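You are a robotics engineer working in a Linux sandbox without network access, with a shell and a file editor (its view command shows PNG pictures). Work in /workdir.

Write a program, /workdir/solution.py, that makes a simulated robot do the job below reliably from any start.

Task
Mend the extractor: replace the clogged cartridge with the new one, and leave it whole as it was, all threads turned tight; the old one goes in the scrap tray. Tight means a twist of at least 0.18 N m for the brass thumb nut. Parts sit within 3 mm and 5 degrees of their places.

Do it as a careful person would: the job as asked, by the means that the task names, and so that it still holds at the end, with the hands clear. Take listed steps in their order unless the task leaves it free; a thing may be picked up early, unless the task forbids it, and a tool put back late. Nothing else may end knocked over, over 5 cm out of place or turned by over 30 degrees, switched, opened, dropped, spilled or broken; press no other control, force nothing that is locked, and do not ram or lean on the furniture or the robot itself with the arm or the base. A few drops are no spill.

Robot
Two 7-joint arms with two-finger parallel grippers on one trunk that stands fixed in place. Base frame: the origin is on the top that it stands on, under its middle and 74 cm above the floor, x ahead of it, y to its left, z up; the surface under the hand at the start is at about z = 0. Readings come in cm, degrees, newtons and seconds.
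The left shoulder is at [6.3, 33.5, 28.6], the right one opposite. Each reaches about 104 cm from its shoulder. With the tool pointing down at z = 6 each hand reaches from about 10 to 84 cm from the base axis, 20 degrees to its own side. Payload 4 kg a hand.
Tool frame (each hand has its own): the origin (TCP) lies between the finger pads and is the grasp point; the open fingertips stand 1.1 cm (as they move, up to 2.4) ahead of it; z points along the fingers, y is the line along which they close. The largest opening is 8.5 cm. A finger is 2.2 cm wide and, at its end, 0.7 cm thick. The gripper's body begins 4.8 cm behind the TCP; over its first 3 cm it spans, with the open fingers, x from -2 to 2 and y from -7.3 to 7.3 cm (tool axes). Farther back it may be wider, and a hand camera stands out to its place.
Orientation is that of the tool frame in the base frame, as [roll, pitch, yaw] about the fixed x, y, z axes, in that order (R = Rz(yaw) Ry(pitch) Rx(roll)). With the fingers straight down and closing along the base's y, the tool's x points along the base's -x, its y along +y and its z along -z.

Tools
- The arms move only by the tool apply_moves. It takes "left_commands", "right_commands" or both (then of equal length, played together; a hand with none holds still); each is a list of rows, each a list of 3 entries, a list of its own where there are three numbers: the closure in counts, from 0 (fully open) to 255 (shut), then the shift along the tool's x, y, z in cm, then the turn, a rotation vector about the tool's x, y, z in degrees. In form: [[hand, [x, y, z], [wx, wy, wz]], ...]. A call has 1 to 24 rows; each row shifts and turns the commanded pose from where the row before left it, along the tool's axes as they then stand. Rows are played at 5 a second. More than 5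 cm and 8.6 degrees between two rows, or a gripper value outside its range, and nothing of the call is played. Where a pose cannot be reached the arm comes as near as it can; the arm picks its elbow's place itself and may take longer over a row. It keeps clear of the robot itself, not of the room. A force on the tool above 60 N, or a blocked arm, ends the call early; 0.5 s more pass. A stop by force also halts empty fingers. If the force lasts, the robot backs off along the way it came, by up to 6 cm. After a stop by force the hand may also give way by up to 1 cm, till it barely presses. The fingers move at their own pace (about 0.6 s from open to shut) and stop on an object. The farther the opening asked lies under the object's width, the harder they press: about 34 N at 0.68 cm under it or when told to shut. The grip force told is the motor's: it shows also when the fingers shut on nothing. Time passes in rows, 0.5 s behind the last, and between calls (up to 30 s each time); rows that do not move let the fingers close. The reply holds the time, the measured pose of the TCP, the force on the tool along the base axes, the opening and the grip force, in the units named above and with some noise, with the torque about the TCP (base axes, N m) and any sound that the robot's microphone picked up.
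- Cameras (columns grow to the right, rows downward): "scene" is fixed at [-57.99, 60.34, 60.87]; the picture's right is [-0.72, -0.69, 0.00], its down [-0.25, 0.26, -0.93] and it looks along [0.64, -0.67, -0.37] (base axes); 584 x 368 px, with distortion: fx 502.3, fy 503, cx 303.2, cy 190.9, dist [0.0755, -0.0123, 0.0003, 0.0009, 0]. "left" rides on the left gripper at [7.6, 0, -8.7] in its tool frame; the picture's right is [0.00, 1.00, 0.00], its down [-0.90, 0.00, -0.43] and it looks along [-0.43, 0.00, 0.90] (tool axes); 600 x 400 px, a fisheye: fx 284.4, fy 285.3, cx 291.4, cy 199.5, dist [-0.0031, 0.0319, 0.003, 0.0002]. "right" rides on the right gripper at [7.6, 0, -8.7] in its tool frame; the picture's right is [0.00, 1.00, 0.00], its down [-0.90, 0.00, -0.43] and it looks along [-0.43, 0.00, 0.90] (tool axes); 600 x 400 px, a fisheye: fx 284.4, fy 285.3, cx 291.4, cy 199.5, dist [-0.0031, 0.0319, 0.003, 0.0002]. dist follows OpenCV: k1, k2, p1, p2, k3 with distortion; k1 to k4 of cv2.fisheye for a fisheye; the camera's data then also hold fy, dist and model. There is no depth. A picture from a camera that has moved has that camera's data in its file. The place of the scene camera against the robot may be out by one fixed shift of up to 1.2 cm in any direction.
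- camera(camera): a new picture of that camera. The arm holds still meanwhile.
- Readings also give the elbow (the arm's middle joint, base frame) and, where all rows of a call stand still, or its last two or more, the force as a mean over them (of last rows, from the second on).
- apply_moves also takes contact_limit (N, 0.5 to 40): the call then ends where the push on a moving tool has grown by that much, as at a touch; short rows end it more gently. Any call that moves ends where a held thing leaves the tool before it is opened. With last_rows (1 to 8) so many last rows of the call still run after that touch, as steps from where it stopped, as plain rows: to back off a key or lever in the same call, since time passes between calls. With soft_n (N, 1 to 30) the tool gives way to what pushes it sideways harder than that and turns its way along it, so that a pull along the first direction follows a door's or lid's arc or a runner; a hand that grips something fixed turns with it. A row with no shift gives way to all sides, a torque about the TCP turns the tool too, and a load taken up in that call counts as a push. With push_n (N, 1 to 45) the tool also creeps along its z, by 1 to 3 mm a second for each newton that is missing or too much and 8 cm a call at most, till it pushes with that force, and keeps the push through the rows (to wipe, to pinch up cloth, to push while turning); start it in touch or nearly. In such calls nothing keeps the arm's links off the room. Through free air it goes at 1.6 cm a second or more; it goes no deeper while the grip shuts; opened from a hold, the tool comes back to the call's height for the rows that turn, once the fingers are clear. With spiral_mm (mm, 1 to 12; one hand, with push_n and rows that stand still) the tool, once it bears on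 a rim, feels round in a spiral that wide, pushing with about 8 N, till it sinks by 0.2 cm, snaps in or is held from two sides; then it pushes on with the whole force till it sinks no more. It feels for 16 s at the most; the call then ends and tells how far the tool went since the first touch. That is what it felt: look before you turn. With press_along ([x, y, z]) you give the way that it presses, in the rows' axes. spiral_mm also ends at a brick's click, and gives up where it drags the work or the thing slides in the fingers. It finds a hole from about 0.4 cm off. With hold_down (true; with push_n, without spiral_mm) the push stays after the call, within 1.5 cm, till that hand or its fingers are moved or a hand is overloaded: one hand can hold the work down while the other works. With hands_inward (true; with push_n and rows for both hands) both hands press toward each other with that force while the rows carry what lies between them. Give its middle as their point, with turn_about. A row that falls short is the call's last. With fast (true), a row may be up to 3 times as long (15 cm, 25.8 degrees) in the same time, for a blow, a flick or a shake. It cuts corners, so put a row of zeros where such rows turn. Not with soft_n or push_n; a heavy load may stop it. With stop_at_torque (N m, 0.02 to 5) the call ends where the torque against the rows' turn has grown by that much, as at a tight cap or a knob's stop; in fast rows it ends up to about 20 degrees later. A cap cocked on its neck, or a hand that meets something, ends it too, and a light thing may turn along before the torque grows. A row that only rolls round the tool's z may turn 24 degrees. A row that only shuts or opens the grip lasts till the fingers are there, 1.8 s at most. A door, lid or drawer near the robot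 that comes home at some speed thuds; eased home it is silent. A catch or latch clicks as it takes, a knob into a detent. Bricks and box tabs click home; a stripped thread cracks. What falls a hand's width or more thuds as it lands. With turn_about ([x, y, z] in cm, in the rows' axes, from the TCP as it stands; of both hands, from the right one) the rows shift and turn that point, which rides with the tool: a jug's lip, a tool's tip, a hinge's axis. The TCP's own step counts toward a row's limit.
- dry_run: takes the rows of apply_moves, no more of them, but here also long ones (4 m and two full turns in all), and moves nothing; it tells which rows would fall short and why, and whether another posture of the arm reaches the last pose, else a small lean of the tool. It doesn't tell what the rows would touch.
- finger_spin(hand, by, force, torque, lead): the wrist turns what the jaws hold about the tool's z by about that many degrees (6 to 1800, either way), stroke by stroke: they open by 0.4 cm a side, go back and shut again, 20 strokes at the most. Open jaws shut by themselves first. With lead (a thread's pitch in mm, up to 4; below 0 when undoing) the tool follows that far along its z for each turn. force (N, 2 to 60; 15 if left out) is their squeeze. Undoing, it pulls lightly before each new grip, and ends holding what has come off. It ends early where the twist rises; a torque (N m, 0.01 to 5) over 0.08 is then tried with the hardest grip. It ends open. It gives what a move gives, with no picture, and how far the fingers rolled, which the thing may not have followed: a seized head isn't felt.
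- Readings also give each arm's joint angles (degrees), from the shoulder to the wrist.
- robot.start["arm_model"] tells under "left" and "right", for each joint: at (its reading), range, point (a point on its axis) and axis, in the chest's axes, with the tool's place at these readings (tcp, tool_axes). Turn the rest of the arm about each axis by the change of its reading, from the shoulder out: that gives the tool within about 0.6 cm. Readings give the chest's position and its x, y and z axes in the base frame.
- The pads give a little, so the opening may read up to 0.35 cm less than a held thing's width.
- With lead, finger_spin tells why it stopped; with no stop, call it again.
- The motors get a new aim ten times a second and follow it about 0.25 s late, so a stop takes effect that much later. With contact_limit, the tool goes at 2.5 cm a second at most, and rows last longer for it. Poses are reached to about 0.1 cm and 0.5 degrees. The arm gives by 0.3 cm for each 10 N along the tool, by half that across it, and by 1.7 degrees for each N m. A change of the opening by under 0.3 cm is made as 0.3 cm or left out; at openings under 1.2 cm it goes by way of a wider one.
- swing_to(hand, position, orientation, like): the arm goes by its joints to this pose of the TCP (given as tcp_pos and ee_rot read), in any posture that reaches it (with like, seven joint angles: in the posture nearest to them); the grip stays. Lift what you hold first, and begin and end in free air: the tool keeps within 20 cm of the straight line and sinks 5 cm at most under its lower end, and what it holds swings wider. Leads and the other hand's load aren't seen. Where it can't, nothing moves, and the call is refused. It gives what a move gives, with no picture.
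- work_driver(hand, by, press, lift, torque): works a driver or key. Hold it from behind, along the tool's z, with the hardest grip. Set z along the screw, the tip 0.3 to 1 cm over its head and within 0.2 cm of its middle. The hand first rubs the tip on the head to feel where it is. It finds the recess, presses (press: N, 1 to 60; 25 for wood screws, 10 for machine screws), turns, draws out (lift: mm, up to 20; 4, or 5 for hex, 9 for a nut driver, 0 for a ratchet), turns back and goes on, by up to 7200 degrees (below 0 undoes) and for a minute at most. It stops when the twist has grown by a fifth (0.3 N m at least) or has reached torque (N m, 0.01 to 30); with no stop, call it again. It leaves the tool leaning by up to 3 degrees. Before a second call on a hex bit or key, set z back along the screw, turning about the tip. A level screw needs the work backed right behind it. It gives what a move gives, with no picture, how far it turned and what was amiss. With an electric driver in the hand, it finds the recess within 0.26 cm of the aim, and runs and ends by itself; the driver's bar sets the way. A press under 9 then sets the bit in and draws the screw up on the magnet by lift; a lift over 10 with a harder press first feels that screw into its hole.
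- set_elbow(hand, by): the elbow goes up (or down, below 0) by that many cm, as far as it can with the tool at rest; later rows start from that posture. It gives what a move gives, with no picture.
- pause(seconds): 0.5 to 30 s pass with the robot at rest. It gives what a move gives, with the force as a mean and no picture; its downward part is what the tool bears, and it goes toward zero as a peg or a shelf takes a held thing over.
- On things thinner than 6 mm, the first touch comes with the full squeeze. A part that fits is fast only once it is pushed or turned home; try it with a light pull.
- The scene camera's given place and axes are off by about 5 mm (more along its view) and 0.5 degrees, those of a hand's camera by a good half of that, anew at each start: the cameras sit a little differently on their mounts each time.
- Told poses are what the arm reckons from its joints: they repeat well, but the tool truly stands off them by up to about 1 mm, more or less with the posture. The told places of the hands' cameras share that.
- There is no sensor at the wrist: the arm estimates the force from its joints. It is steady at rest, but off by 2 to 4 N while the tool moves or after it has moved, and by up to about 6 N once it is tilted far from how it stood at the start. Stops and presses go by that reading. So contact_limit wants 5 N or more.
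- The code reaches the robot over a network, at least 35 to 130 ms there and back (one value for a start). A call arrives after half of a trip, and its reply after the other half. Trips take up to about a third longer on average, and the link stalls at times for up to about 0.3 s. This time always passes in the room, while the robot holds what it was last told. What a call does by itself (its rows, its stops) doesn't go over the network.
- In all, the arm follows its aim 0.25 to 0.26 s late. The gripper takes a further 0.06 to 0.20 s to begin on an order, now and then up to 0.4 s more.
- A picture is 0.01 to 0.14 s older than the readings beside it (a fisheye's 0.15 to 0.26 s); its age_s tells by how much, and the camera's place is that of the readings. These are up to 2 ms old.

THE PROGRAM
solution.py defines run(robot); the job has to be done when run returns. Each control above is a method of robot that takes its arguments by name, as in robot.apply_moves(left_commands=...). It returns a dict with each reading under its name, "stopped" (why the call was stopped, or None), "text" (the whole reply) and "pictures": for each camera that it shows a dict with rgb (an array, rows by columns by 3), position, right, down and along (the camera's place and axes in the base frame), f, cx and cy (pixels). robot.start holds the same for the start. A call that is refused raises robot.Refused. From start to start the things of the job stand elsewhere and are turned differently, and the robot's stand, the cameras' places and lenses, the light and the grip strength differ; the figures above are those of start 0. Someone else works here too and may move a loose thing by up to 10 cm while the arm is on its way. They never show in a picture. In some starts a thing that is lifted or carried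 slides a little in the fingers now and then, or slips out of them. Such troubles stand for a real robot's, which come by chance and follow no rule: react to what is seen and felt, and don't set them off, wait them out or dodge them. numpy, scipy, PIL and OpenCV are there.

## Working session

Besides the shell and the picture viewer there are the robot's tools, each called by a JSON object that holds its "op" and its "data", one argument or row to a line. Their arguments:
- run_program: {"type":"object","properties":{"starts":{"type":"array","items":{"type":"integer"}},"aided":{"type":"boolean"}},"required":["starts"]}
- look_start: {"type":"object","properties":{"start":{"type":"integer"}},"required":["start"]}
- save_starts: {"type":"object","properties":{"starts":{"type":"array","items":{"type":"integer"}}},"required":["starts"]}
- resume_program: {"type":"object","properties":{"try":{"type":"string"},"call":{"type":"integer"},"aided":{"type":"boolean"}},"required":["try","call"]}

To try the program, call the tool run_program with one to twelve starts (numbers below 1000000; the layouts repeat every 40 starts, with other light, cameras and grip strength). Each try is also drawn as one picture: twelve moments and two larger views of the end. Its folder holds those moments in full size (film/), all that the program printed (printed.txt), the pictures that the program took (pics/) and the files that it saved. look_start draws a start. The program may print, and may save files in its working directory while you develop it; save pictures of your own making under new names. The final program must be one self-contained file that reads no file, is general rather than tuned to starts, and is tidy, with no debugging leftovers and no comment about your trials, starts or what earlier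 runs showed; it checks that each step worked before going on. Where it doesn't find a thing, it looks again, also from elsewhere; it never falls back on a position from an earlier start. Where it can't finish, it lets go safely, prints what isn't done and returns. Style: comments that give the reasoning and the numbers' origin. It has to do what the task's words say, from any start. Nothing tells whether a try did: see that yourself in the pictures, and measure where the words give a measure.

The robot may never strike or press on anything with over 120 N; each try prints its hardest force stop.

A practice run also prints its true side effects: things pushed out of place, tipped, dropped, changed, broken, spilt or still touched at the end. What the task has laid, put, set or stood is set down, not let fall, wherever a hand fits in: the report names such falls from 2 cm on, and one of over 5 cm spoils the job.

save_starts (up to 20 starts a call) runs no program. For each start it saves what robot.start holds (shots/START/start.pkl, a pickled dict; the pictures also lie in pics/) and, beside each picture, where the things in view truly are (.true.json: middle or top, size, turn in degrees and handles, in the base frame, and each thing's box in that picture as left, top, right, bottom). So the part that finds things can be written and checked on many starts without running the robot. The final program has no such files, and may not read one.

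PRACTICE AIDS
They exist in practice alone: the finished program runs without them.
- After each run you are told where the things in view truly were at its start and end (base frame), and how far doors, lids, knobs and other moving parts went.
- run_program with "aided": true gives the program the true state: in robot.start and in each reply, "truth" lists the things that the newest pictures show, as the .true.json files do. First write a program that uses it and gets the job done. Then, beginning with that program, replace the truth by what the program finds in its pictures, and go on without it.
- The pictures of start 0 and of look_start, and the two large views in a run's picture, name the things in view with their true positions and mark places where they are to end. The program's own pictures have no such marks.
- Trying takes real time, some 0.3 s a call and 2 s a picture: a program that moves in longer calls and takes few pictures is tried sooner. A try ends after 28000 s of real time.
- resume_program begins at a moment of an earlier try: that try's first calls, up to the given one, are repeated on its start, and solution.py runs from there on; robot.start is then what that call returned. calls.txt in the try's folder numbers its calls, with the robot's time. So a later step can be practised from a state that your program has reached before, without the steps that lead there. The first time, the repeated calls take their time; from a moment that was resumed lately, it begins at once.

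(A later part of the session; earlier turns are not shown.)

```bash
cd /workdir && cat dev/src/a_*.py dev/src/b_*.py
```

```text
"""Replace the clogged cartridge of the fume extractor.

The job: undo the two thumb nuts, lift off the grille and the prefilter, put the old
cartridge in the scrap tray, put the new one in, and build everything up again.

Things are found in the hands' pictures: a colour template gives the rough pose and a
fit of the outline the exact one. Every part is looked at before it is gripped, while it
is held and after it has been set down, and what went amiss is done again from there.

Units are cm, degrees, newtons and N m. A pose is a 4 x 4 matrix. A part's frame has its
origin in the middle of its foot and z up its axis. A hand's frame is the tool frame
turned over, so that z is up when the fingers point down; its x points to the camera.
"""
import itertools

import cv2
import numpy as np
from scipy import ndimage, optimize
from scipy.spatial.transform import Rotation


class Mishap(Exception):
    """A step went wrong in a way that a fresh look and another go may put right."""


class GiveUp(Exception):
    """The job can't be finished."""


# ---------------------------------------------------------------------------- geometry

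def wrap(angle):
    return (angle + 180) % 360 - 180


def ramp(x, zero, one):
    """A soft threshold: 0 at `zero`, 1 at `one`."""
    return np.clip((x - zero) / (one - zero), 0, 1)


def pose(place=(0, 0, 0), yaw=0.0, lean=0.0, side=0.0):
    """One pose, or a stack of them if the arguments are stacks."""
    turn = np.stack(np.broadcast_arrays(yaw, lean, side), axis=-1)
    matrix = np.zeros(np.broadcast_shapes(np.shape(place), turn.shape)[:-1] + (4, 4))
    matrix[..., :3, :3] = Rotation.from_euler('ZYX', turn, degrees=True).as_matrix()
    matrix[..., :3, 3] = place
    matrix[..., 3, 3] = 1
    return matrix


def angles(matrix):
    """The yaw, lean and side of pose()."""
    return Rotation.from_matrix(matrix[..., :3, :3]).as_euler('ZYX', degrees=True).T


def tilt(matrix):
    return np.degrees(np.arccos(np.clip(matrix[2, 2], -1, 1)))


def lifted(matrix, height):
    return pose((0, 0, height)) @ matrix


def apart(a, b):
    """The distance between two poses as seen from above."""
    return np.linalg.norm(a[:2, 3] - b[:2, 3])


def placed(matrices, points):
    """Points of a frame in the base frame, for one pose or a stack of poses."""
    return points @ np.swapaxes(matrices[..., :3, :3], -1, -2) + matrices[..., None, :3, 3]


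def nudges(steps):
    """The poses for one or many steps of three shifts and a rotation vector."""
    matrices = pose(steps[..., :3])
    matrices[..., :3, :3] = Rotation.from_rotvec(steps[..., 3:], degrees=True).as_matrix()
    return matrices


def step_between(before, after):
    """The reverse of nudges(): the step that leads from one pose to the other."""
    change = np.linalg.inv(before) @ after
    return np.r_[change[:3, 3], Rotation.from_matrix(change[:3, :3]).as_rotvec(degrees=True)]


def ring(radius, z, count=12, x=0.0, y=0.0):
    turn = (np.arange(count) + 0.5) * 2 * np.pi / count
    return np.c_[x + radius * np.cos(turn), y + radius * np.sin(turn), np.full(count, z)]


def mirrored(*points):
    """The points with their mirror images in x and in y."""
    return np.unique([(i * x, j * y, z) for x, y, z in points
                      for i in (1, -1) for j in (1, -1)], axis=0).astype(float)


# ------------------------------------------------------------------------------ shapes
# All sizes are measured on the extractor itself. Its frame stands on the table under the
# middle of the housing, with x along the line of the studs.

STUD_X = 9.2            # the studs' distance from the middle
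STUD_TOP = 7.4
THREAD_TOP = 6.85       # a nut slides down the plain tip until its foot is here
PITCH = 0.1
HOUSING_RADIUS = 7.2
HOUSING_TOP = 5.7
EXTRACTOR_TOP = 8.0     # the grille's knob
PLATE_TOP = 0.4
TRAY_FLOOR = 0.4

COLOURS = ('table', 'black', 'white', 'green', 'blue', 'red', 'brass', 'olive')


class Wall:
    """An upright face between two heights: points on its outline and their normals,
    which point away from the side that has more of the `contrast`."""

    def __init__(self, points, normals, low, high, contrast):
        self.points, self.normals = np.asarray(points, float), np.asarray(normals, float)
        self.low, self.high, self.contrast = low, high, contrast


def round_wall(radius, low, high, contrast, count, x=0.0, inward=False, keep=None):
    points, normals = ring(radius, 0, count, x), ring(-1 if inward else 1, 0, count)
    chosen = keep(points) if keep else slice(None)
    return Wall(points[chosen], normals[chosen], low, high, contrast)


def flat_wall(start, end, low, high, contrast, count):
    """Seen from above, the solid lies to the left of the way from start to end."""
    along = np.subtract(end, start)
    points = start + np.outer((np.arange(count) + 1) / (count + 1), along)
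    normal = np.r_[along[1], -along[0], 0] / np.linalg.norm(along)
    return Wall(np.c_[points, np.zeros(count)], np.tile(normal, (count, 1)), low, high, contrast)


def box_walls(corners, low, high, contrast, count):
    return [flat_wall(a, b, low, high, contrast, count)
            for a, b in zip(corners, corners[1:] + corners[:1])]


def grille_walls(foot):
    low, high = foot, foot + 0.5
    walls = [round_wall(7.2, low, high, 'black', 90, keep=lambda p: abs(p[:, 1]) > 2.3)]
    for end in (1, -1):
        root, tip = np.array([7.0, 1.85]) * end, np.array([9.5, 1.26]) * end
        walls += [round_wall(1.3, low, high, 'black', 24, x=end * STUD_X,
                             keep=lambda p: abs(p[:, 0]) > 9.5),
                  flat_wall(tip, root, low, high, 'black', 7),
                  flat_wall(root * (1, -1), tip * (1, -1), low, high, 'black', 7)]
    return walls


class Shape:
    """How a thing looks and how much room it takes.

    patches: (points, colour, weight); a weight below 0 says that the colour is not there.
    solids:  upright cylinders (x, y, radius, bottom, top) that contain the thing.
    period:  the turn about z after which it looks the same; 0 for a round thing.
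    hold, width: how high over its foot the pads take it, and how thick it is there.
    """

    def __init__(self, patches, walls, solids, period=0, hold=None, width=None):
        self.points = np.vstack([points for points, _, _ in patches])
        self.colours = np.concatenate([[COLOURS.index(colour)] * len(points)
                                       for points, colour, _ in patches])
        weights = np.concatenate([[weight / len(points)] * len(points)
                                  for points, _, weight in patches])
        self.weights = weights / np.abs(weights).sum()
        self.walls, self.solids, self.period = walls, solids, period
        self.hold, self.width = hold, width
        self.radius = max(np.hypot(x, y) + radius for x, y, radius, _, _ in solids)
        self.hull = np.vstack([ring(share * radius, z, 16, x, y) for x, y, radius, bottom, top in solids
                               for share, z in ((0.5, bottom), (1, bottom), (1, top))])


def dish(colour, filling, bed, top):
    """A round dish, 12 across with a wall of 0.3, and a knob of 1.8 in the middle of its bed."""
    patches = [(np.vstack([ring(r, bed) for r in (2.6, 4.2)]), filling, 1),
               (ring(0.5, top, 6), colour, 1),
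               (ring(5.85, top, 24), colour, 1),
               (ring(4.2, bed), colour, -0.5),
               (ring(8.2, top), colour, -0.5)]
    walls = [round_wall(6.0, 0, top, colour, 72),
             round_wall(5.7, bed + 0.05, top, colour, 72, inward=True),
             round_wall(0.9, bed, top - 0.2, colour, 16)]
    # The fingertips reach 0.6 past the point that they hold and stay 0.35 over the bed.
    return Shape(patches, walls, [(0, 0, 6.0, 0, top)], hold=bed + 0.95, width=2.0)


NEW_CARTRIDGE = dish('green', 'black', bed=1.2, top=3.0)
PREFILTER = dish('blue', 'white', bed=0.5, top=2.2)
# The old cartridge's frame has the table's brown, so its bed has to give it away.
OLD_CARTRIDGE = Shape(
    [(np.vstack([ring(r, 1.2, 16) for r in (2.4, 3.5, 4.5)]), 'olive', 2),
     (ring(0.5, 3.0, 6), 'olive', -1), (ring(6.0, 3.0, 24), 'olive', -1)],
    [round_wall(5.7, 1.25, 3.0, 'brown', 72, inward=True), round_wall(0.9, 1.2, 2.8, 'brown', 16)],
    NEW_CARTRIDGE.solids, hold=NEW_CARTRIDGE.hold, width=2.0)
GRILLE = Shape(
    [(np.vstack([ring(6.4, 0.5, 20), ring(0.6, 2.3, 4)]), 'black', 2),
     (mirrored((7.8, 0.9, 0.5), (8.5, 0.7, 0.5), (10.0, 0, 0.5)), 'black', 1.5),
     (mirrored((1.5, 8.0, 0.5), (4.3, 6.9, 0.5), (6.6, 4.8, 0.5), (8.4, 2.7, 0.5),
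               (10.0, 2.0, 0.5), (11.3, 0, 0.5)), 'black', -2)],
    grille_walls(0),
    [(0, 0, 7.2, 0, 0.5), (0, 0, 1.3, 0, 2.3), (8.9, 0, 1.6, 0, 0.5), (-8.9, 0, 1.6, 0, 0.5)],
    period=180, hold=1.45, width=2.6)
# A knurled head, 1 high and 2.6 across, on a narrow collar of 0.5.
NUT = Shape(
    [(ring(0.6, 1.5, 8), 'brass', 1), (ring(1.05, 1.5), 'brass', 1.5),
     (ring(2.0, 1.2, 16), 'brass', -2.2), (ring(0.05, 1.5, 2), 'brass', -0.3)],
    [round_wall(1.31, 0.5, 1.5, 'brass', 32), round_wall(0.3, 1.5, 1.5, 'light', 16, inward=True)],
    [(0, 0, 1.35, 0, 1.5)], hold=1.0, width=2.55)
# Head and collar as they show in a picture, where blur widens the brass by 0.1.
NUT_PIECES = [np.vstack([ring(radius, z, 24) for z in ends])
              for radius, ends in ((1.42, (0.5, 1.5)), (0.7, (0, 0.5)))]
TRAY = Shape(
    [(mirrored((7.3, 0, 1), (7.3, 3.8, 1), (7.3, 7.3, 1), (3.8, 7.3, 1), (0, 7.3, 1)), 'red', 2),
     (mirrored((10.8, 0, 1.5), (10.8, 5, 1.5), (5, 10.8, 1.5), (0, 10.8, 1.5)), 'red', -1)],
    box_walls([(8.5, -8.5), (8.5, 8.5), (-8.5, 8.5), (-8.5, -8.5)], 0, 3.0, 'red', 14),
    [(0, 0, 9.0, 0, 3.0)] + [(x, y, 3.5, 0, 3.0) for x, y, _ in mirrored((5.7, 5.7, 0))], period=90)

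# The base plate is longer on the side that bears the lettering.
PLATE_WALLS = box_walls([(9.5, -10.0), (9.5, 8.5), (-9.5, 8.5), (-9.5, -10.0)],
                        0, PLATE_TOP, 'white', 26)
PLATE_PATCHES = [
    (np.array([(x, y, PLATE_TOP) for x in (-8, -4, 0, 4, 8) for y in (-9.4, 7.6)]), 'white', 1),
    (np.array([(x, y, PLATE_TOP) for x in (-8, -4, 0, 4, 8) for y in (-11, 9.3)]), 'table', 1)]
PLATE_SOLIDS = [(0, -0.7, 10.0, 0, PLATE_TOP)] + [
    (x, y - 0.7, 4.0, 0, PLATE_TOP) for x, y, _ in mirrored((6.5, 6.3, 0))]
# The studs stand on lugs, and a fallen nut fits underneath these.
HOUSING_SOLIDS = [(0, 0, HOUSING_RADIUS, 0, HOUSING_TOP)] + [
    solid for end in (1, -1)
    for solid in ((8.9 * end, 0, 1.7, 3.9, HOUSING_TOP), (STUD_X * end, 0, 0.3, HOUSING_TOP, STUD_TOP))]
HOUSING = Shape(PLATE_PATCHES, [], HOUSING_SOLIDS)
OPEN_EXTRACTOR = Shape(PLATE_PATCHES, PLATE_WALLS, HOUSING_SOLIDS + PLATE_SOLIDS, period=360)
WHOLE_EXTRACTOR = Shape(
    PLATE_PATCHES + [(ring(6.4, 6.2, 20), 'black', 2), (ring(9.0, 6.2), 'black', -1),
                     (mirrored((8.5, 0.6, 7.7), (9.9, 0.6, 7.7)), 'brass', 1.5)],
    PLATE_WALLS + grille_walls(HOUSING_TOP)[:1], OPEN_EXTRACTOR.solids, period=360)
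```

```bash
cd /workdir && cat dev/src/c_*.py
```

```text
# ------------------------------------------------------------------------------ vision

def colour_maps(rgb):
    """How much each pixel looks like each of COLOURS (0 to 1), and the table's own colour.

    Light and colour cast vary, so a pixel is judged against the table, the commonest
    brown of the picture, by the logarithms of red/green, blue/green and brightness.
    On that scale grey lies at (-0.26, 0.38), green at (-0.75, -0.05), blue at (-0.6, 0.9),
    red at (0.8, 0.3), brass at (-0.05, -0.5) and the clogged bed at (-0.14, 0.12).
    """
    smooth = cv2.GaussianBlur(rgb, (0, 0), 0.7) + 6     # + 6 calms the grain of dark pixels
    logs = np.log(np.dstack([smooth[..., 0] / smooth[..., 1], smooth[..., 2] / smooth[..., 1],
                             smooth.mean(2)]))
    red, blue, light = logs.reshape(-1, 3).T
    counts, reds, blues = np.histogram2d(red[light > 4], blue[light > 4],
                                         [np.arange(0.14, 0.46, 0.02), np.arange(-0.66, -0.24, 0.02)])
    i, j = np.unravel_index(ndimage.gaussian_filter(counts, 1).argmax(), counts.shape)
    on_table = (abs(red - reds[i]) < 0.06) & (abs(blue - blues[j]) < 0.09) & (light > 4)
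    if not on_table.any():
        on_table = light >= np.median(light)
    logs -= np.median(logs.reshape(-1, 3)[on_table], axis=0)
    red, blue, light = np.moveaxis(logs, 2, 0)
    grey = ramp(blue, 0.15, 0.28) * ramp(blue, 0.65, 0.52) * ramp(abs(red + 0.27), 0.22, 0.1)
    # Brass that mirrors a lamp turns pale, but stays yellower than white.
    gleam = ramp(light, 0.4, 0.55) * ramp(red + blue, 0.07, 0)
    brass = np.maximum(ramp(red + blue, -0.12, -0.28) * ramp(red, -0.48, -0.38), gleam)
    brass[rgb.min(2) > 225] = 0.5       # in full glare there is no telling
    wide_red, wide_blue, wide_light = np.moveaxis(cv2.GaussianBlur(logs, (0, 0), 1.5), 2, 0)
    speckle = cv2.medianBlur(abs(light - wide_light), 5)
    maps = {
        'table': (ramp(abs(blue + 1.4 * red), 0.22, 0.12) * ramp(red, -0.15, -0.09)
                  * ramp(red, 0.28, 0.18) * ramp(light, 0.6, 0.45)),
        'black': grey * ramp(light, 0.1, -0.1),
        'white': grey * ramp(light, -0.2, 0.05),
        'green': ramp(red, -0.36, -0.52) * ramp(blue, 0.45, 0.3),
        'blue': ramp(blue, 0.52, 0.7),
        'red': ramp(red, 0.3, 0.5),
        'brass': brass,
        'olive': (ramp(abs(wide_red + 0.145), 0.085, 0.05) * ramp(abs(wide_blue - 0.1), 0.2, 0.12)
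                  * ramp(cv2.GaussianBlur(speckle, (0, 0), 2), 0.008, 0.016))}
    return np.array([maps[name] for name in COLOURS]), np.median(rgb.reshape(-1, 3)[on_table], axis=0)


class View:
    """One picture of a hand's fisheye camera."""

    def __init__(self, picture, hand):
        self.hand = hand
        self.told = np.eye(4)
        self.told[:3] = np.array([picture[key] for key in ('right', 'down', 'along', 'position')]).T
        self.focal = np.array([picture['f'], picture['fy']])
        self.centre = np.array([picture['cx'], picture['cy']])
        self.distortion = np.r_[np.asarray(picture['dist'])[::-1], 1]
        self.rgb = np.asarray(picture['rgb'], np.float32)
        self.clear = self._clear_pixels(hand.opening)
        maps, self.table = colour_maps(self.rgb)
        self.votes = (2 * maps - 1) * self.clear    # from -1 to 1; hidden pixels abstain

    def _clear_pixels(self, opening):
        """The pixels inside the lens's circle that the gripper doesn't cover."""
        rows, columns = self.rgb.shape[:2]
        clear = np.zeros((rows, columns), np.uint8)
        cv2.circle(clear, tuple(int(c) for c in self.centre), int(1.08 * self.focal[0]), 1, -1)
        # The fingers swing on arcs: as they open, their tips draw back from 2.4 to 1.1.
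        gap, tip = opening / 2, 2.4 - 1.3 * (opening / 8.5) ** 2.5
        pad = [(x, y, z) for x in (-1.1, 1.0) for y in (gap, gap + 0.9)
               for z in (tip, tip - 3.9)]
        link = [(x, y, z) for x in (-1.5, 1.2) for y, z in (
            (gap + 0.2, tip - 3.9), (gap + 2.2, tip - 4.3), (6.6, -7.4), (0.3, -8.0))]
        body = mirrored((2.2, 4.0, -6.3), (3.8, 4.0, -9.0))
        from_tool = np.array([[0, 1, 0], [-0.903, 0, -0.43], [-0.43, 0, 0.903]])
        for points, side in itertools.product((pad, link, body), (1, -1)):
            pixels = self._pixels((np.multiply(points, (1, side, 1)) - (7.6, 0, -8.7)) @ from_tool.T)
            cv2.fillConvexPoly(clear, cv2.convexHull(pixels.astype(np.int32)), 0)
        clear[[0, -1]] = clear[:, [0, -1]] = 0
        return cv2.erode(clear, np.ones((5, 5), np.uint8)).astype(np.float32)

    def _pixels(self, points):
        radial = np.hypot(points[..., 0], points[..., 1]) + 1e-9
        angle = np.arctan2(radial, points[..., 2])
        bent = angle * np.polyval(self.distortion, angle * angle)
        return points[..., :2] * (bent / radial)[..., None] * self.focal + self.centre

    @property
    def camera(self):
        return self.told @ self.hand.mount

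    def project(self, points, camera=None):
        camera = self.camera if camera is None else camera
        return self._pixels((points - camera[:3, 3]) @ camera[:3, :3])

    def lookup(self, points):
        """The rows and columns of the pixels that show the points."""
        pixels = np.clip(self.project(points) + 0.5, 0, np.array(self.clear.shape[::-1]) - 1)
        return pixels[..., 1].astype(int), pixels[..., 0].astype(int)

    def contrast(self, name):
        """A picture in which things of that colour are brighter than what is round them."""
        red, green, blue = np.moveaxis(self.rgb, 2, 0)
        light = self.rgb.mean(2)
        if name == 'brass':
            return np.maximum(green * self.table[2] / self.table[1] - blue, 0.5 * green - 0.75 * self.table[1])
        return {'black': -red, 'light': light, 'white': blue, 'green': green - (red + blue) / 2,
                'blue': blue - red, 'red': red - green, 'brown': 120 * np.log((red + 6) / (green + 6))}[name]

    def hidden(self, points, things):
        """Which points lie behind one of the things, given as (shape, pose). A point well
        inside a thing lies in its hollow and shows unless the rim is in the way."""
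        eye = self.camera[:3, 3]
        behind = np.zeros(len(points), bool)
        for shape, where in things:
            for x, y, radius, bottom, top in shape.solids:
                count = 1 + int(np.ceil((top - bottom) / 1.2))
                axis = placed(where, np.linspace((x, y, bottom), (x, y, top), count))
                inside = ((np.linalg.norm((points - axis[0])[:, :2], axis=1) < radius - 0.9)
                          & (points[:, 2] > axis[0, 2] - 0.3))
                for middle in axis:
                    share = (middle[2] - points[:, 2]) / (eye[2] - points[:, 2])
                    miss = np.linalg.norm(points + share[:, None] * (eye - points) - middle, axis=1)
                    behind |= ((middle[2] > points[:, 2] + 0.6)
                               & np.where(inside, miss > radius - 1.4, miss < radius + 0.25))
        return behind

    def cover(self, shape, where):
        """Leave out the pixels that show this thing."""
        outline = cv2.convexHull(self.project(placed(where, shape.hull * 1.04)).astype(np.int32))
        cv2.fillConvexPoly(self.clear, outline, 0)
        self.votes *= self.clear


def match(shape, views, poses):
    """How well the shape's colours fit at each pose, from -1 to 1. Only the two best
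    views count, since something may stand in the way of the others."""
    scores = []
    for batch in np.array_split(poses, 1 + len(poses) // 4000):
        points = placed(batch, shape.points)
        each = [view.votes[(shape.colours,) + view.lookup(points)] @ shape.weights for view in views]
        scores.append(np.sort(each, axis=0)[-2:].mean(0))
    return np.concatenate(scores)


def climb(shape, views, start, spread, frame=None):
    """The pose round `start` whose colours match best, and its match (cross-entropy search).

    spread: how far to look in each of the six directions of nudges(), about `frame`.
    """
    frame = start if frame is None else frame
    rest = np.linalg.inv(frame) @ start
    spread = np.asarray(spread, float)
    random = np.random.default_rng(0)
    mean, steps = np.zeros(6), random.normal(size=(600, 6)) * spread
    for _ in range(9):
        # A slight pull toward the start settles what the colours leave open.
        doubt = 0.003 * ((steps / (spread + 1e-9)) ** 2).sum(1)
        scores = match(shape, views, frame @ nudges(steps) @ rest) - doubt
        best = steps[np.argsort(scores)[-30:]]
        mean = best.mean(0)
        steps = mean + random.normal(size=(300, 30)) @ (best - mean) * 1.3 / np.sqrt(30)
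    found = frame @ nudges(mean) @ rest
    return found, match(shape, views, found[None])[0]


def sweep(shape, views, low, high, z=0.0, count=5):
    """Search a rectangle of the table for the shape lying level at height z.

    Returns up to `count` different finds as (pose, match), the best first.
    """
    step = np.clip(shape.radius / 6, 0.5, 1.5)
    yaws = np.arange(0, shape.period or 1, 15 if shape.period > 90 else 22.5)
    places = np.mgrid[low[0]:high[0]:step, low[1]:high[1]:step].reshape(2, -1).T
    steps = np.zeros((len(places), len(yaws), 6))
    steps[..., :2], steps[..., 2], steps[..., 5] = places[:, None], z, yaws
    poses = nudges(steps.reshape(-1, 6))
    scores = match(shape, views, poses)
    finds = []
    while len(finds) < count and scores.max() > -1:
        start = poses[scores.argmax()]
        scores[np.linalg.norm(poses[:, :2, 3] - start[:2, 3], axis=1) < shape.radius * 0.7] = -1
        finds.append(climb(shape, views, start, (step, step, 0, 0, 0, 8 if shape.period else 0)))
    return sorted(finds, key=lambda find: -find[1])


def find_edges(shape, view, where, reach, things):
    """Look for the shape's outlines up to `reach` pixels from where they should be.

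    Returns the outline points that are in sight (in the shape's frame), the pixel found
    for each, the outline's normal there, and whether an edge was found at all.
    """
    eye = placed(np.linalg.inv(where), view.camera[None, :3, 3])[0]
    offsets = np.arange(-reach - 1, reach + 1.01, 0.25)
    found = []
    for wall in shape.walls:
        # Where the camera sees the face of a wall, its colour ends at the foot, else at the top.
        facing = ((eye - wall.points) * wall.normals).sum(1) > 0
        local = wall.points + np.outer(np.where(facing, wall.low, wall.high), (0, 0, 1))
        points = placed(where, local)
        pixels = view.project(points)
        along = view.project(placed(where, local + 0.01 * np.cross(wall.normals, (0, 0, 1)))) - pixels
        along /= np.linalg.norm(along, axis=1, keepdims=True)
        across = along[:, ::-1] * (1, -1)
        outward = view.project(placed(where, local + 0.01 * wall.normals)) - pixels
        across *= np.sign((across * outward).sum(1))[:, None]
        lines = pixels[:, None] + offsets[:, None] * across[:, None]

        def read(image, shift=0):
            spots = (lines + shift * along[:, None]).astype(np.float32)
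            return cv2.remap(image, spots[..., 0], spots[..., 1], cv2.INTER_LINEAR)

        image = view.contrast(wall.contrast)
        profile = np.mean([read(image, shift) for shift in (-1, 0, 1)], axis=0)
        fall = -ndimage.gaussian_filter1d(profile, 3, axis=1, order=1, mode='nearest') * 4
        peak = (fall * np.exp(-0.5 * (offsets / (1.2 * reach)) ** 2))[:, 4:-4].argmax(1) + 4
        index = np.arange(len(peak))
        for _ in range(3):      # from the weighted maximum up to the true one
            peak = np.clip(peak + np.sign(fall[index, peak + 1] - fall[index, peak - 1]).astype(int)
                           * (np.maximum(fall[index, peak + 1], fall[index, peak - 1]) > fall[index, peak]),
                           1, len(offsets) - 2)
        before, top, after = (fall[index, peak + k] for k in (-1, 0, 1))
        shift = offsets[peak] + 0.125 * np.clip((after - before) / (2 * top - before - after + 1e-6), -1, 1)
        in_sight = (read(view.clear).min(1) > 0.5) & ~view.hidden(points, things)
        # Grain makes slopes of about 1 grey level a pixel.
        found.append([values[in_sight] for values in (
            local, pixels + shift[:, None] * across, across, (top > 2.0) & (abs(shift) < reach))])
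    return [np.concatenate(values) for values in zip(*found)]


def fit(shape, views, start, spread, frame=None, things=(), wide=False, calibrate=False):
    """Fit the shape's outlines to the edges in the views.

    spread: how far the pose may be from `start`, as in climb(); 0 keeps a direction fixed.
    things: what may hide a part of the outlines.
    wide:   begin with edges up to 12 pixels away instead of 6.
    With calibrate, the way the camera sits on its mount is fitted too and kept.
    Returns the pose and the share of the outline in sight that lies on an edge.
    """
    frame = start if frame is None else frame
    rest = np.linalg.inv(frame) @ start
    hand = views[0].hand
    # The told place of a hand's camera is off by about 0.3 cm and 0.3 degrees.
    spread = np.r_[spread, np.full(6, 0.3 if calibrate else 0)]
    free = np.flatnonzero(spread)
    state = np.zeros(12)

    def misses(state, edges):
        where = frame @ nudges(state[:6]) @ rest
        return np.concatenate([
            ((view.project(placed(where, local), view.told @ nudges(state[6:]) if calibrate else None)
              - pixels) * across).sum(1) for view, (local, pixels, across, _) in zip(views, edges)])

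    for reach in ((12, 8) if wide else ()) + (6, 4, 3, 3):
        edges = [find_edges(shape, view, frame @ nudges(state[:6]) @ rest, reach, things) for view in views]
        seen = np.concatenate([edge[3] for edge in edges])
        if seen.sum() < 8:
            return start, 0.0
        for _ in range(3):
            miss = misses(state, edges)
            slopes = np.array([(misses(state + 1e-3 * np.eye(12)[k], edges) - miss) / 1e-3 for k in free]).T
            # Robust weights. Neighbouring points err alike, so each counts as good to 1 pixel only.
            weights = seen / (1 + (miss / (0.33 * reach)) ** 2) ** 2
            prior = spread[free] ** -2.0
            state[free] -= np.linalg.solve(slopes.T * weights @ slopes + np.diag(prior),
                                           slopes.T @ (weights * miss) + prior * state[free])
        if calibrate:
            hand.mount = nudges(state[6:])
    return frame @ nudges(state[:6]) @ rest, np.mean(seen & (abs(misses(state, edges)) < 1.5))


def track(shape, views, start, spread, frame=None, things=()):
    """As fit(), for a thing that is probably still at `start` but may have shifted a little."""
    best = fit(shape, views, start, spread, frame, things)
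    if best[1] < 0.85:
        rough, _ = climb(shape, views, start, np.multiply(spread, 1.5), frame)
        best = max([best] + [fit(shape, views, rough, spread, frame, things, wide) for wide in (False, True)],
                   key=lambda result: result[1])
    return best


def fit_nut(views, head, on_table):
    """The pose of a fallen nut whose head is roughly at the given point.

    It may stand on its collar or its head or, facing any way, lie on its rim or on the
    edges of both collar and head. Its silhouette is laid over the brass in the views, and
    its bore over the dark spot in it. The collar mostly hides behind the head, so only on
    the table, whose height is known, is it certain which way up the nut is.
    """
    darkness = [1 - cv2.GaussianBlur(red, (0, 0), 2) / (cv2.medianBlur(red.astype(np.uint8), 21) + 6.0)
                for red in (view.rgb[..., 0] for view in views)]

    def uncovered(where):
        foot, middle, top = placed(where, np.outer((0, NUT.hold, 1.5), (0, 0, 1)))
        bore = foot if foot[2] > top[2] else top
        # Far away it would cover nothing at all, so it is kept near the given point.
        total = 1000 * max(np.linalg.norm(middle - head) - 1.5, 0)
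        for view, dark in zip(views, darkness):
            mask = np.zeros(view.clear.shape, np.uint8)
            for piece in NUT_PIECES:
                corners = (16 * view.project(placed(where, piece))).astype(np.int32)
                cv2.fillConvexPoly(mask, cv2.convexHull(corners), 1, shift=4)
            total -= view.votes[COLOURS.index('brass')][mask > 0].sum()
            # A nut covers some 1200 pixels; the bore is given about a fifth of that weight.
            total -= 500 * ndimage.map_coordinates(dark, view.project(bore)[::-1, None], order=1)[0]
        return total

    finds = []
    for yaw, lean, height in [(0, 0, 1.0), (0, 180, 0.5)] + [
            (yaw, lean, 1.25) for yaw in range(0, 360, 45) for lean in (41, 90)]:
        def lying(state):
            place = np.r_[state[:2], height if on_table else state[2]]
            return pose(place, state[3], lean) @ pose((0, 0, -NUT.hold))

        simplex = np.r_[head, yaw] + np.vstack([np.zeros(4), np.diag([0.4, 0.4, 0.4, 20])])
        result = optimize.minimize(lambda state: uncovered(lying(state)), simplex[0], method='Nelder-Mead',
                                   options={'initial_simplex': simplex, 'maxfev': 200})
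        finds.append((result.fun, lying(result.x)))
    return min(finds, key=lambda find: find[0])[1]
```

```bash
cd /workdir && cat dev/src/d_*.py dev/src/e_*.py
```

```text
# ------------------------------------------------------------------------------- hands

UPPER_ARM, FOREARM, WRIST_TO_TCP = 42.1, 31.4, 30.95    # from the arm's model
# The elbow's range keeps the wrist 24.3 to 73.5 from the shoulder; 1 is left as a margin.
NEAREST_WRIST, FARTHEST_WRIST = 25.6, 72.4
HOLD_AHEAD = 1.8        # things are held this far past the TCP, 0.6 short of the fingertips
TOUCH = 7.0             # the least force to go by: in motion its estimate is off by up to 4 N
TRANSIT_HEIGHT = 35.0   # well over the tallest thing on the table, the leaflet (26.5)

# Closures in counts; the opening is 8.5 * (1 - closure / 255).
READY = 130             # 4.2: wide of a knob, yet the fingers fit into a dish
OFF_NUT = 150           # 3.5: just clear of a nut
FIRMLY = 200            # 1.8: about 28 N on a nut, round which the pads slip at 0.5 N m
SHUT = 255
THINNEST = 1.0          # nothing that is held opens the fingers less: a nut is 1.5 high

# Points on the underside of a half-open hand: fingertips, knuckles, body, wrist and camera.
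HAND_HULL = np.vstack([
    mirrored((1.1, 1.2, -2.3), (1.1, 2.8, -2.3), (1.1, 2.9, -0.8), (1.2, 3.1, 0.7),
             (1.4, 3.9, 1.8), (1.6, 2.6, 2.8), (1.6, 5.0, 2.8), (1.8, 5.8, 3.8),
             (2.0, 6.6, 4.8), (2.0, 4.4, 4.8), (2.0, 2.2, 4.8), (2.0, 0, 4.8)),
    *(ring(4.6, z) for z in (10.0, 17.0, 24.0, 31.0)),
    [(x, y, 6.5) for x in (4.5, 7.0, 9.8) for y in (-2, 0, 2)]])


class Hand:
    """One arm with its gripper and camera."""

    def __init__(self, robot, name):
        self.robot, self.name = robot, name
        self.readings = robot.start
        self.outward = 1 if name == 'left' else -1
        first_joint = robot.start['arm_model'][name]['point'][0]
        self.shoulder = np.add(robot.start['chest position'], (first_joint[0], first_joint[1], 0))
        # The robot keeps the hand this far from the axes of its mast and its arms' columns.
        self.posts = [((0, 0), 4.5), (self.shoulder[:2], 6.2), (self.shoulder[:2] * (1, -1), 6.2)]
        self.failures = []          # (pose, weight) where something went wrong
        self.closure = 0
        self.aim = self.frame       # where the last path was meant to end
        self.mount = np.eye(4)      # the camera's true pose in its told one
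        self.calibrated = False
        self.load = None            # the part in the fingers
        self.grasp = np.eye(4)      # and its pose in the hand's frame

    def reading(self, name):
        return self.readings[f'{self.name}_{name}']

    @property
    def opening(self):
        return self.reading('gripper_width')

    @property
    def frame(self):
        roll, pitch, yaw = self.reading('ee_rot')
        return pose(self.reading('tcp_pos'), yaw, pitch, roll - 180)

    def call(self, tool, **arguments):
        """Use one of the robot's tools; returns why it stopped, if it did."""
        try:
            self.readings = getattr(self.robot, tool)(**arguments)
        except self.robot.Refused as refusal:
            raise Mishap(f'a call was refused: {refusal}') from None
        stopped = self.readings['stopped']
        part = self.load
        if part and (self.opening < THINNEST or 'left the tool' in (stopped or '')):
            part.pose, part.sure = self.frame @ self.grasp, False
            self.load = None
            raise Mishap(f'the {part.name} slipped out of the fingers')
        return stopped

    def play(self, rows, **options):
        """Play rows of (shift, turn) in the hand's frame, until one is stopped."""
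        to_tool = np.array([1, -1, -1])
        commands = [[self.closure, (to_tool * row[:3]).tolist(), (to_tool * row[3:]).tolist()]
                    for row in np.asarray(rows, float)]
        for batch in np.array_split(np.arange(len(commands)), np.ceil(len(commands) / 24)):
            stopped = self.call('apply_moves', **{f'{self.name}_commands': [commands[k] for k in batch]},
                                **options)
            if stopped:
                return stopped
        return None

    def grip(self, closure):
        self.closure = closure
        self.play(np.zeros((1, 6)))

    def release(self):
        self.load = None
        self.grip(READY)

    def look(self):
        # A picture is up to 0.26 s old and the arm lags as much, so let it come to rest.
        self.play(np.zeros((1, 6)))
        return View(self.robot.camera(camera=self.name)['pictures'][self.name], self)

    # Reach

    def bearing(self, place):
        """The direction from the shoulder. At this yaw the last joint is mid-range."""
        return np.degrees(np.arctan2(place[..., 1] - self.shoulder[1], place[..., 0] - self.shoulder[0]))

    def span(self, frames):
        """From the shoulder to the wrist."""
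        return frames[..., :3, 3] + WRIST_TO_TCP * frames[..., :3, 2] - self.shoulder

    def elbow(self, frames):
        """From the shoulder to the elbow, when that is as high as it can be."""
        span = self.span(frames)
        length = np.linalg.norm(span, axis=-1)
        cosine = (UPPER_ARM ** 2 + length ** 2 - FOREARM ** 2) / (2 * UPPER_ARM * length)
        slope = np.arcsin(span[..., 2] / length) + np.arccos(np.clip(cosine, -1, 1))
        heading = np.arctan2(span[..., 1], span[..., 0])
        return UPPER_ARM * np.stack([np.cos(heading) * np.cos(slope), np.sin(heading) * np.cos(slope),
                                     np.sin(slope)], axis=-1)

    def leeway(self, hull):
        """How much nearer a hull could come to the robot's own upright parts."""
        return np.min([np.linalg.norm(hull[..., :2] - place, axis=-1).min(-1) - radius
                       for place, radius in self.posts], axis=0)

    def strain(self, frames):
        """How awkward a pose, or each of a stack, is: 0 if easy, infinite if out of reach."""
        span = self.span(frames)
        length = np.linalg.norm(span, axis=-1)
        beyond = np.maximum(NEAREST_WRIST - length, length - FARTHEST_WRIST)
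        # The wrist's bend toward the shoulder. It ends at 117, and past 0 the wrist flips over.
        forearm, fingers = (span - self.elbow(frames)) / FOREARM, -frames[..., :3, 2]
        across = np.cross((0, 0, 1), span)
        inward = np.cross(across, forearm) / np.linalg.norm(across, axis=-1, keepdims=True)
        bend = np.degrees(np.arctan2((fingers * inward).sum(-1), (fingers * forearm).sum(-1)))
        yaw, lean, side = angles(frames)
        twist = abs(wrap(yaw - self.bearing(frames[..., :3, 3])))
        leeway = self.leeway(placed(frames, HAND_HULL))
        strain = (4 * np.maximum(beyond + 1.2, 0) + 0.5 * np.hypot(lean, side) + (twist / 60) ** 2
                  + 0.7 * np.maximum(10 - bend, 0) + 4 * np.maximum(2.5 - leeway, 0))
        for where, weight in self.failures:
            distance = np.linalg.norm(placed(frames, HAND_HULL[-3:]) - placed(where, HAND_HULL[-3:]), axis=-1)
            strain = strain + weight * np.exp(-(distance.max(-1) / 5) ** 2)
        possible = (beyond < 0) & (twist < 125) & (bend > 4) & (bend < 114) & (leeway > 0)
        return strain + np.where(possible, 0, np.inf)

    def within_reach(self, point):
        """The path point, shifted toward or away from the shoulder as far as it has to be."""
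        span = self.span(pose(point[:3], *point[3:]))
        radius = np.hypot(*span[:2])
        limits = [np.sqrt(max(limit ** 2 - span[2] ** 2, 0)) for limit in (NEAREST_WRIST, FARTHEST_WRIST)]
        return point + np.r_[span[:2] * (np.clip(radius, *limits) / radius - 1), 0, 0, 0, 0]

    def raise_elbow(self):
        """Turning the hand makes the elbow wander sideways and down, toward things."""
        if self.reading('elbow')[2] < self.shoulder[2] + self.elbow(self.frame)[2] - 2.5:
            self.call('set_elbow', hand=self.name, by=30)

    # Motion. A path is an array of points (x, y, z, yaw, lean, side).

    def course(self, target, spacing=np.inf, bulge=0.0, here=None):
        """A path from here to the target, bowed sideways by `bulge`. The yaw is counted
        from the bearing, so the last joint never has to pass the end of its range."""
        here = self.frame if here is None else here
        start, end = np.r_[here[:3, 3], angles(here)], np.r_[target[:3, 3], angles(target)]
        last_joint = -self.outward * self.reading('joint angles')[6]
        start[3] = last_joint + wrap(start[3] - self.bearing(start) - last_joint)
        end[3] = wrap(end[3] - self.bearing(end))
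        way = end - start
        share = np.linspace(0, 1, 2 + int((np.hypot(*way[:2]) + abs(bulge)) / spacing))
        path = start + np.outer(share, way)
        path[:, :2] += np.outer(4 * share * (1 - share) * bulge, (-way[1], way[0])) / max(np.hypot(*way[:2]), 1)
        path[:, 3] += np.unwrap(self.bearing(path), period=360)
        return path

    def trace(self, path, step, **options):
        """Go along a path by rows of at most `step` and 8 degrees; returns why it stopped."""
        rows = []
        for start, end in zip(path, path[1:]):
            way = end - start
            count = 1 + int(max(np.linalg.norm(way[:3]) / step, np.abs(way[3:]).sum() / 8.3))
            frames = [pose(point[:3], *point[3:]) for point in np.linspace(start, end, count + 1)]
            rows += [step_between(before, after) for before, after in zip(frames, frames[1:])]
        stopped = self.play(rows, **options)
        self.aim = self.frame if stopped else frames[-1]
        return stopped

    def follow(self, path, step, **options):
        """As trace(), but an arm that is held up unexpectedly goes back the way it came."""
        stopped = self.trace(path, step, **options)
        # A pose that isn't reached is no stop to the robot, so compare.
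        miss = np.linalg.inv(self.frame) @ self.aim
        if (options or not stopped) and np.linalg.norm(miss[:3, 3]) < 1.2 and np.abs(angles(miss)).max() < 6:
            return stopped
        self.failures.append((pose(path[-1][:3], *path[-1][3:]), 30))
        # Rows count from the commanded pose, which runs ahead of a hand that bears on something.
        bears = not stopped and np.linalg.norm(self.reading('ft_force')) > 12
        here = self.course(self.frame, here=self.aim if bears else None)[0]
        here[3] = path[0][3] + wrap(here[3] - path[0][3])
        passed = np.linalg.norm((path - here)[:, :3], axis=1).argmin()
        self.trace(np.vstack([here, path[:max(passed, 1)][::-1]]), 1.5)
        raise Mishap(f'the {self.name} arm was held up: {stopped or "it fell short of a pose"}')

    def move(self, target, step=2.0, **options):
        return self.follow(self.course(target), step, **options)

    def shift(self, height, step=2.0, **options):
        """Go straight up or down."""
        return self.move(lifted(self.frame, height), step, **options)

    def rise_to(self, height, step=2.0):
        if height > self.frame[2, 3] + 0.3:
            self.shift(height - self.frame[2, 3], step)

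    def feel_way_to(self, target):
        """Go slowly to the target, and no farther if anything is in the way."""
        if self.move(target, 0.5, contact_limit=15):
            self.failures.append((target, 30))
            raise Mishap(f'the {self.name} hand met something on its way')

    def settle(self, target, tolerance=0.035):
        """Go to the target exactly. The joints stick by up to 0.1, which the readings show."""
        marks = mirrored((0, STUD_X / 2, -3.0))
        for attempt in range(6):
            self.move(target if not attempt else self.frame @ nudges(0.6 * step_between(self.frame, target)))
            if np.abs(placed(self.frame, marks) - placed(target, marks))[:, :2].max() < tolerance:
                break

    def lower(self, depth, step=0.15):
        """Go down until something is touched; returns the depth that is left.
        Short rows keep the overshoot of the 0.25 s lag near 0.1."""
        goal = self.frame[2, 3] - depth
        self.shift(-depth, step, contact_limit=TOUCH)
        return self.frame[2, 3] - goal

    def is_held_fast(self):
        """Pull lightly, with the 10 N that bend the arm by 0.35, and see if the hand rises."""
        before = self.frame
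        up = np.r_[before[2, :3] * 0.35, 0, 0, 0]
        self.play([up, np.zeros(6)])
        fast = self.frame[2, 3] - before[2, 3] < 0.18
        if fast:
            self.play([-up])
        return fast

    def start_thread(self, depth):
        """Turn the load clockwise on the spot, pushing on by `depth` (0.3 for each 10 N)."""
        here, axis = self.course(self.frame)[0], (self.frame @ self.grasp)[:3, 3]
        path = np.array([np.r_[placed(pose(axis, turn), here[None, :3] - axis)[0], here[3:] + (turn, 0, 0)]
                         for turn in (0, 0, -8, -16, -24, -32, -40, -40)])
        path[1:-1, 2] -= depth
        self.follow(path, 2)

    def feel_for_hole(self):
        """Spiral under a light push until the held part drops in."""
        self.play(np.zeros((5, 6)), push_n=8, spiral_mm=4,
                  press_along=(self.frame[2, :3] * (-1, 1, 1)).tolist())


# ------------------------------------------------------------------------------- table

class Thing:
    """Something that the job is about, where it was last seen."""

    def __init__(self, name, shape, seat=None):
        self.name, self.shape = name, shape
        self.seat = seat        # its place in the extractor's frame, for a part
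        self.pose = None
        self.sure = True        # False once it has fallen, until it is clear how it lies
        self.tight = False      # for a nut: felt to be tight and seen to be all the way down


def distance_from(things, points):
    """Roughly how far each point is from the nearest of the things; below 0 inside one."""
    distance = np.full(points.shape[:-1], np.inf)
    for shape, where in things:
        local = placed(np.linalg.inv(where), points)
        for x, y, radius, bottom, top in shape.solids:
            beside = np.hypot(local[..., 0] - x, local[..., 1] - y) - radius
            beyond = np.maximum(local[..., 2] - top, bottom - local[..., 2])
            distance = np.minimum(distance, np.maximum(beside, beyond))
    return distance


class Table:
    """A map of the table: where it is bare, and how high the things on it are."""

    CELL = 0.5
    LOW, HIGH = np.array([-10.0, -100.0]), np.array([90.0, 100.0])

    def __init__(self, views, things, hands):
        self.cells = np.moveaxis(np.mgrid[self.LOW[0]:self.HIGH[0]:self.CELL,
                                          self.LOW[1]:self.HIGH[1]:self.CELL], 0, 2)
        points = np.dstack([self.cells, np.zeros(self.cells.shape[:2])])
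        bare = np.zeros(self.cells.shape[:2], bool)
        for view in views:
            pixels = view.lookup(points)
            seen = view.votes[COLOURS.index('table')][pixels] > 0
            # Brown streaks in pictures and paintings are narrower than 3.5.
            bare |= ndimage.binary_opening(ndimage.median_filter(seen, 3), np.ones((7, 7)))
        # The job's own things are low and are entered where they stand at the time.
        bare |= self.heights(things, 1.5) > 0
        # Specks of paint and shadows leave holes far smaller than anything that stands there.
        bare = ~ndimage.binary_opening(~bare, np.ones((5, 5)))
        # The robot's mast and the feet of its arms. Behind them the floor looks like the table.
        feet = np.min([self.distance_to(place) for place in [(1, 0)] + [hand.shoulder[:2] for hand in hands]], axis=0)
        self.bare = bare & (feet > 5.5) & (self.cells[..., 0] > -3)
        self.clearance = self.room(self.bare)
        # All else may be tall. The leaflet has sheer sides and leans away from the robot,
        # rising by 2.75 for each cm. Widened by 3, that shape takes in a paint jar too.
        standing = ~bare & (feet > 10) & (self.cells[..., 0] > 0)
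        heights = np.clip(2.75 * self.CELL * np.cumsum(standing, axis=0) * standing, 6 * ~self.bare, 28)
        self.tall = cv2.dilate(heights, cv2.getStructuringElement(cv2.MORPH_ELLIPSE, (13, 13)))

    def room(self, free):
        """For each cell, the distance to the nearest one that isn't free."""
        return ndimage.distance_transform_edt(free) * self.CELL

    def distance_to(self, place):
        return np.linalg.norm(self.cells - place, axis=2)

    def at(self, layer, points):
        index = ((points[..., :2] - self.LOW) / self.CELL + 0.5).astype(int)
        index = np.clip(index, 0, np.array(layer.shape) - 1)
        return layer[index[..., 0], index[..., 1]]

    def headroom(self, layer, frames):
        """How far a hand in each of the poses stays above a layer of heights."""
        points = placed(frames, HAND_HULL)
        return (points[..., 2] - self.at(layer, points)).min(-1)

    def heights(self, things, margin):
        """The heights of the things, given as (shape, pose), widened by the margin."""
        layer = np.zeros(self.cells.shape[:2])
        for shape, where in things:
            for x, y, radius, bottom, top in shape.solids:
                foot, head = placed(where, np.array([[x, y, bottom], [x, y, top]]))
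                height = max(foot[2], head[2]) + radius * np.sin(np.radians(tilt(where)))
                inside = self.distance_to((foot + head)[:2] / 2) < radius + margin
                layer[inside] = np.maximum(layer[inside], height)
        return layer
```

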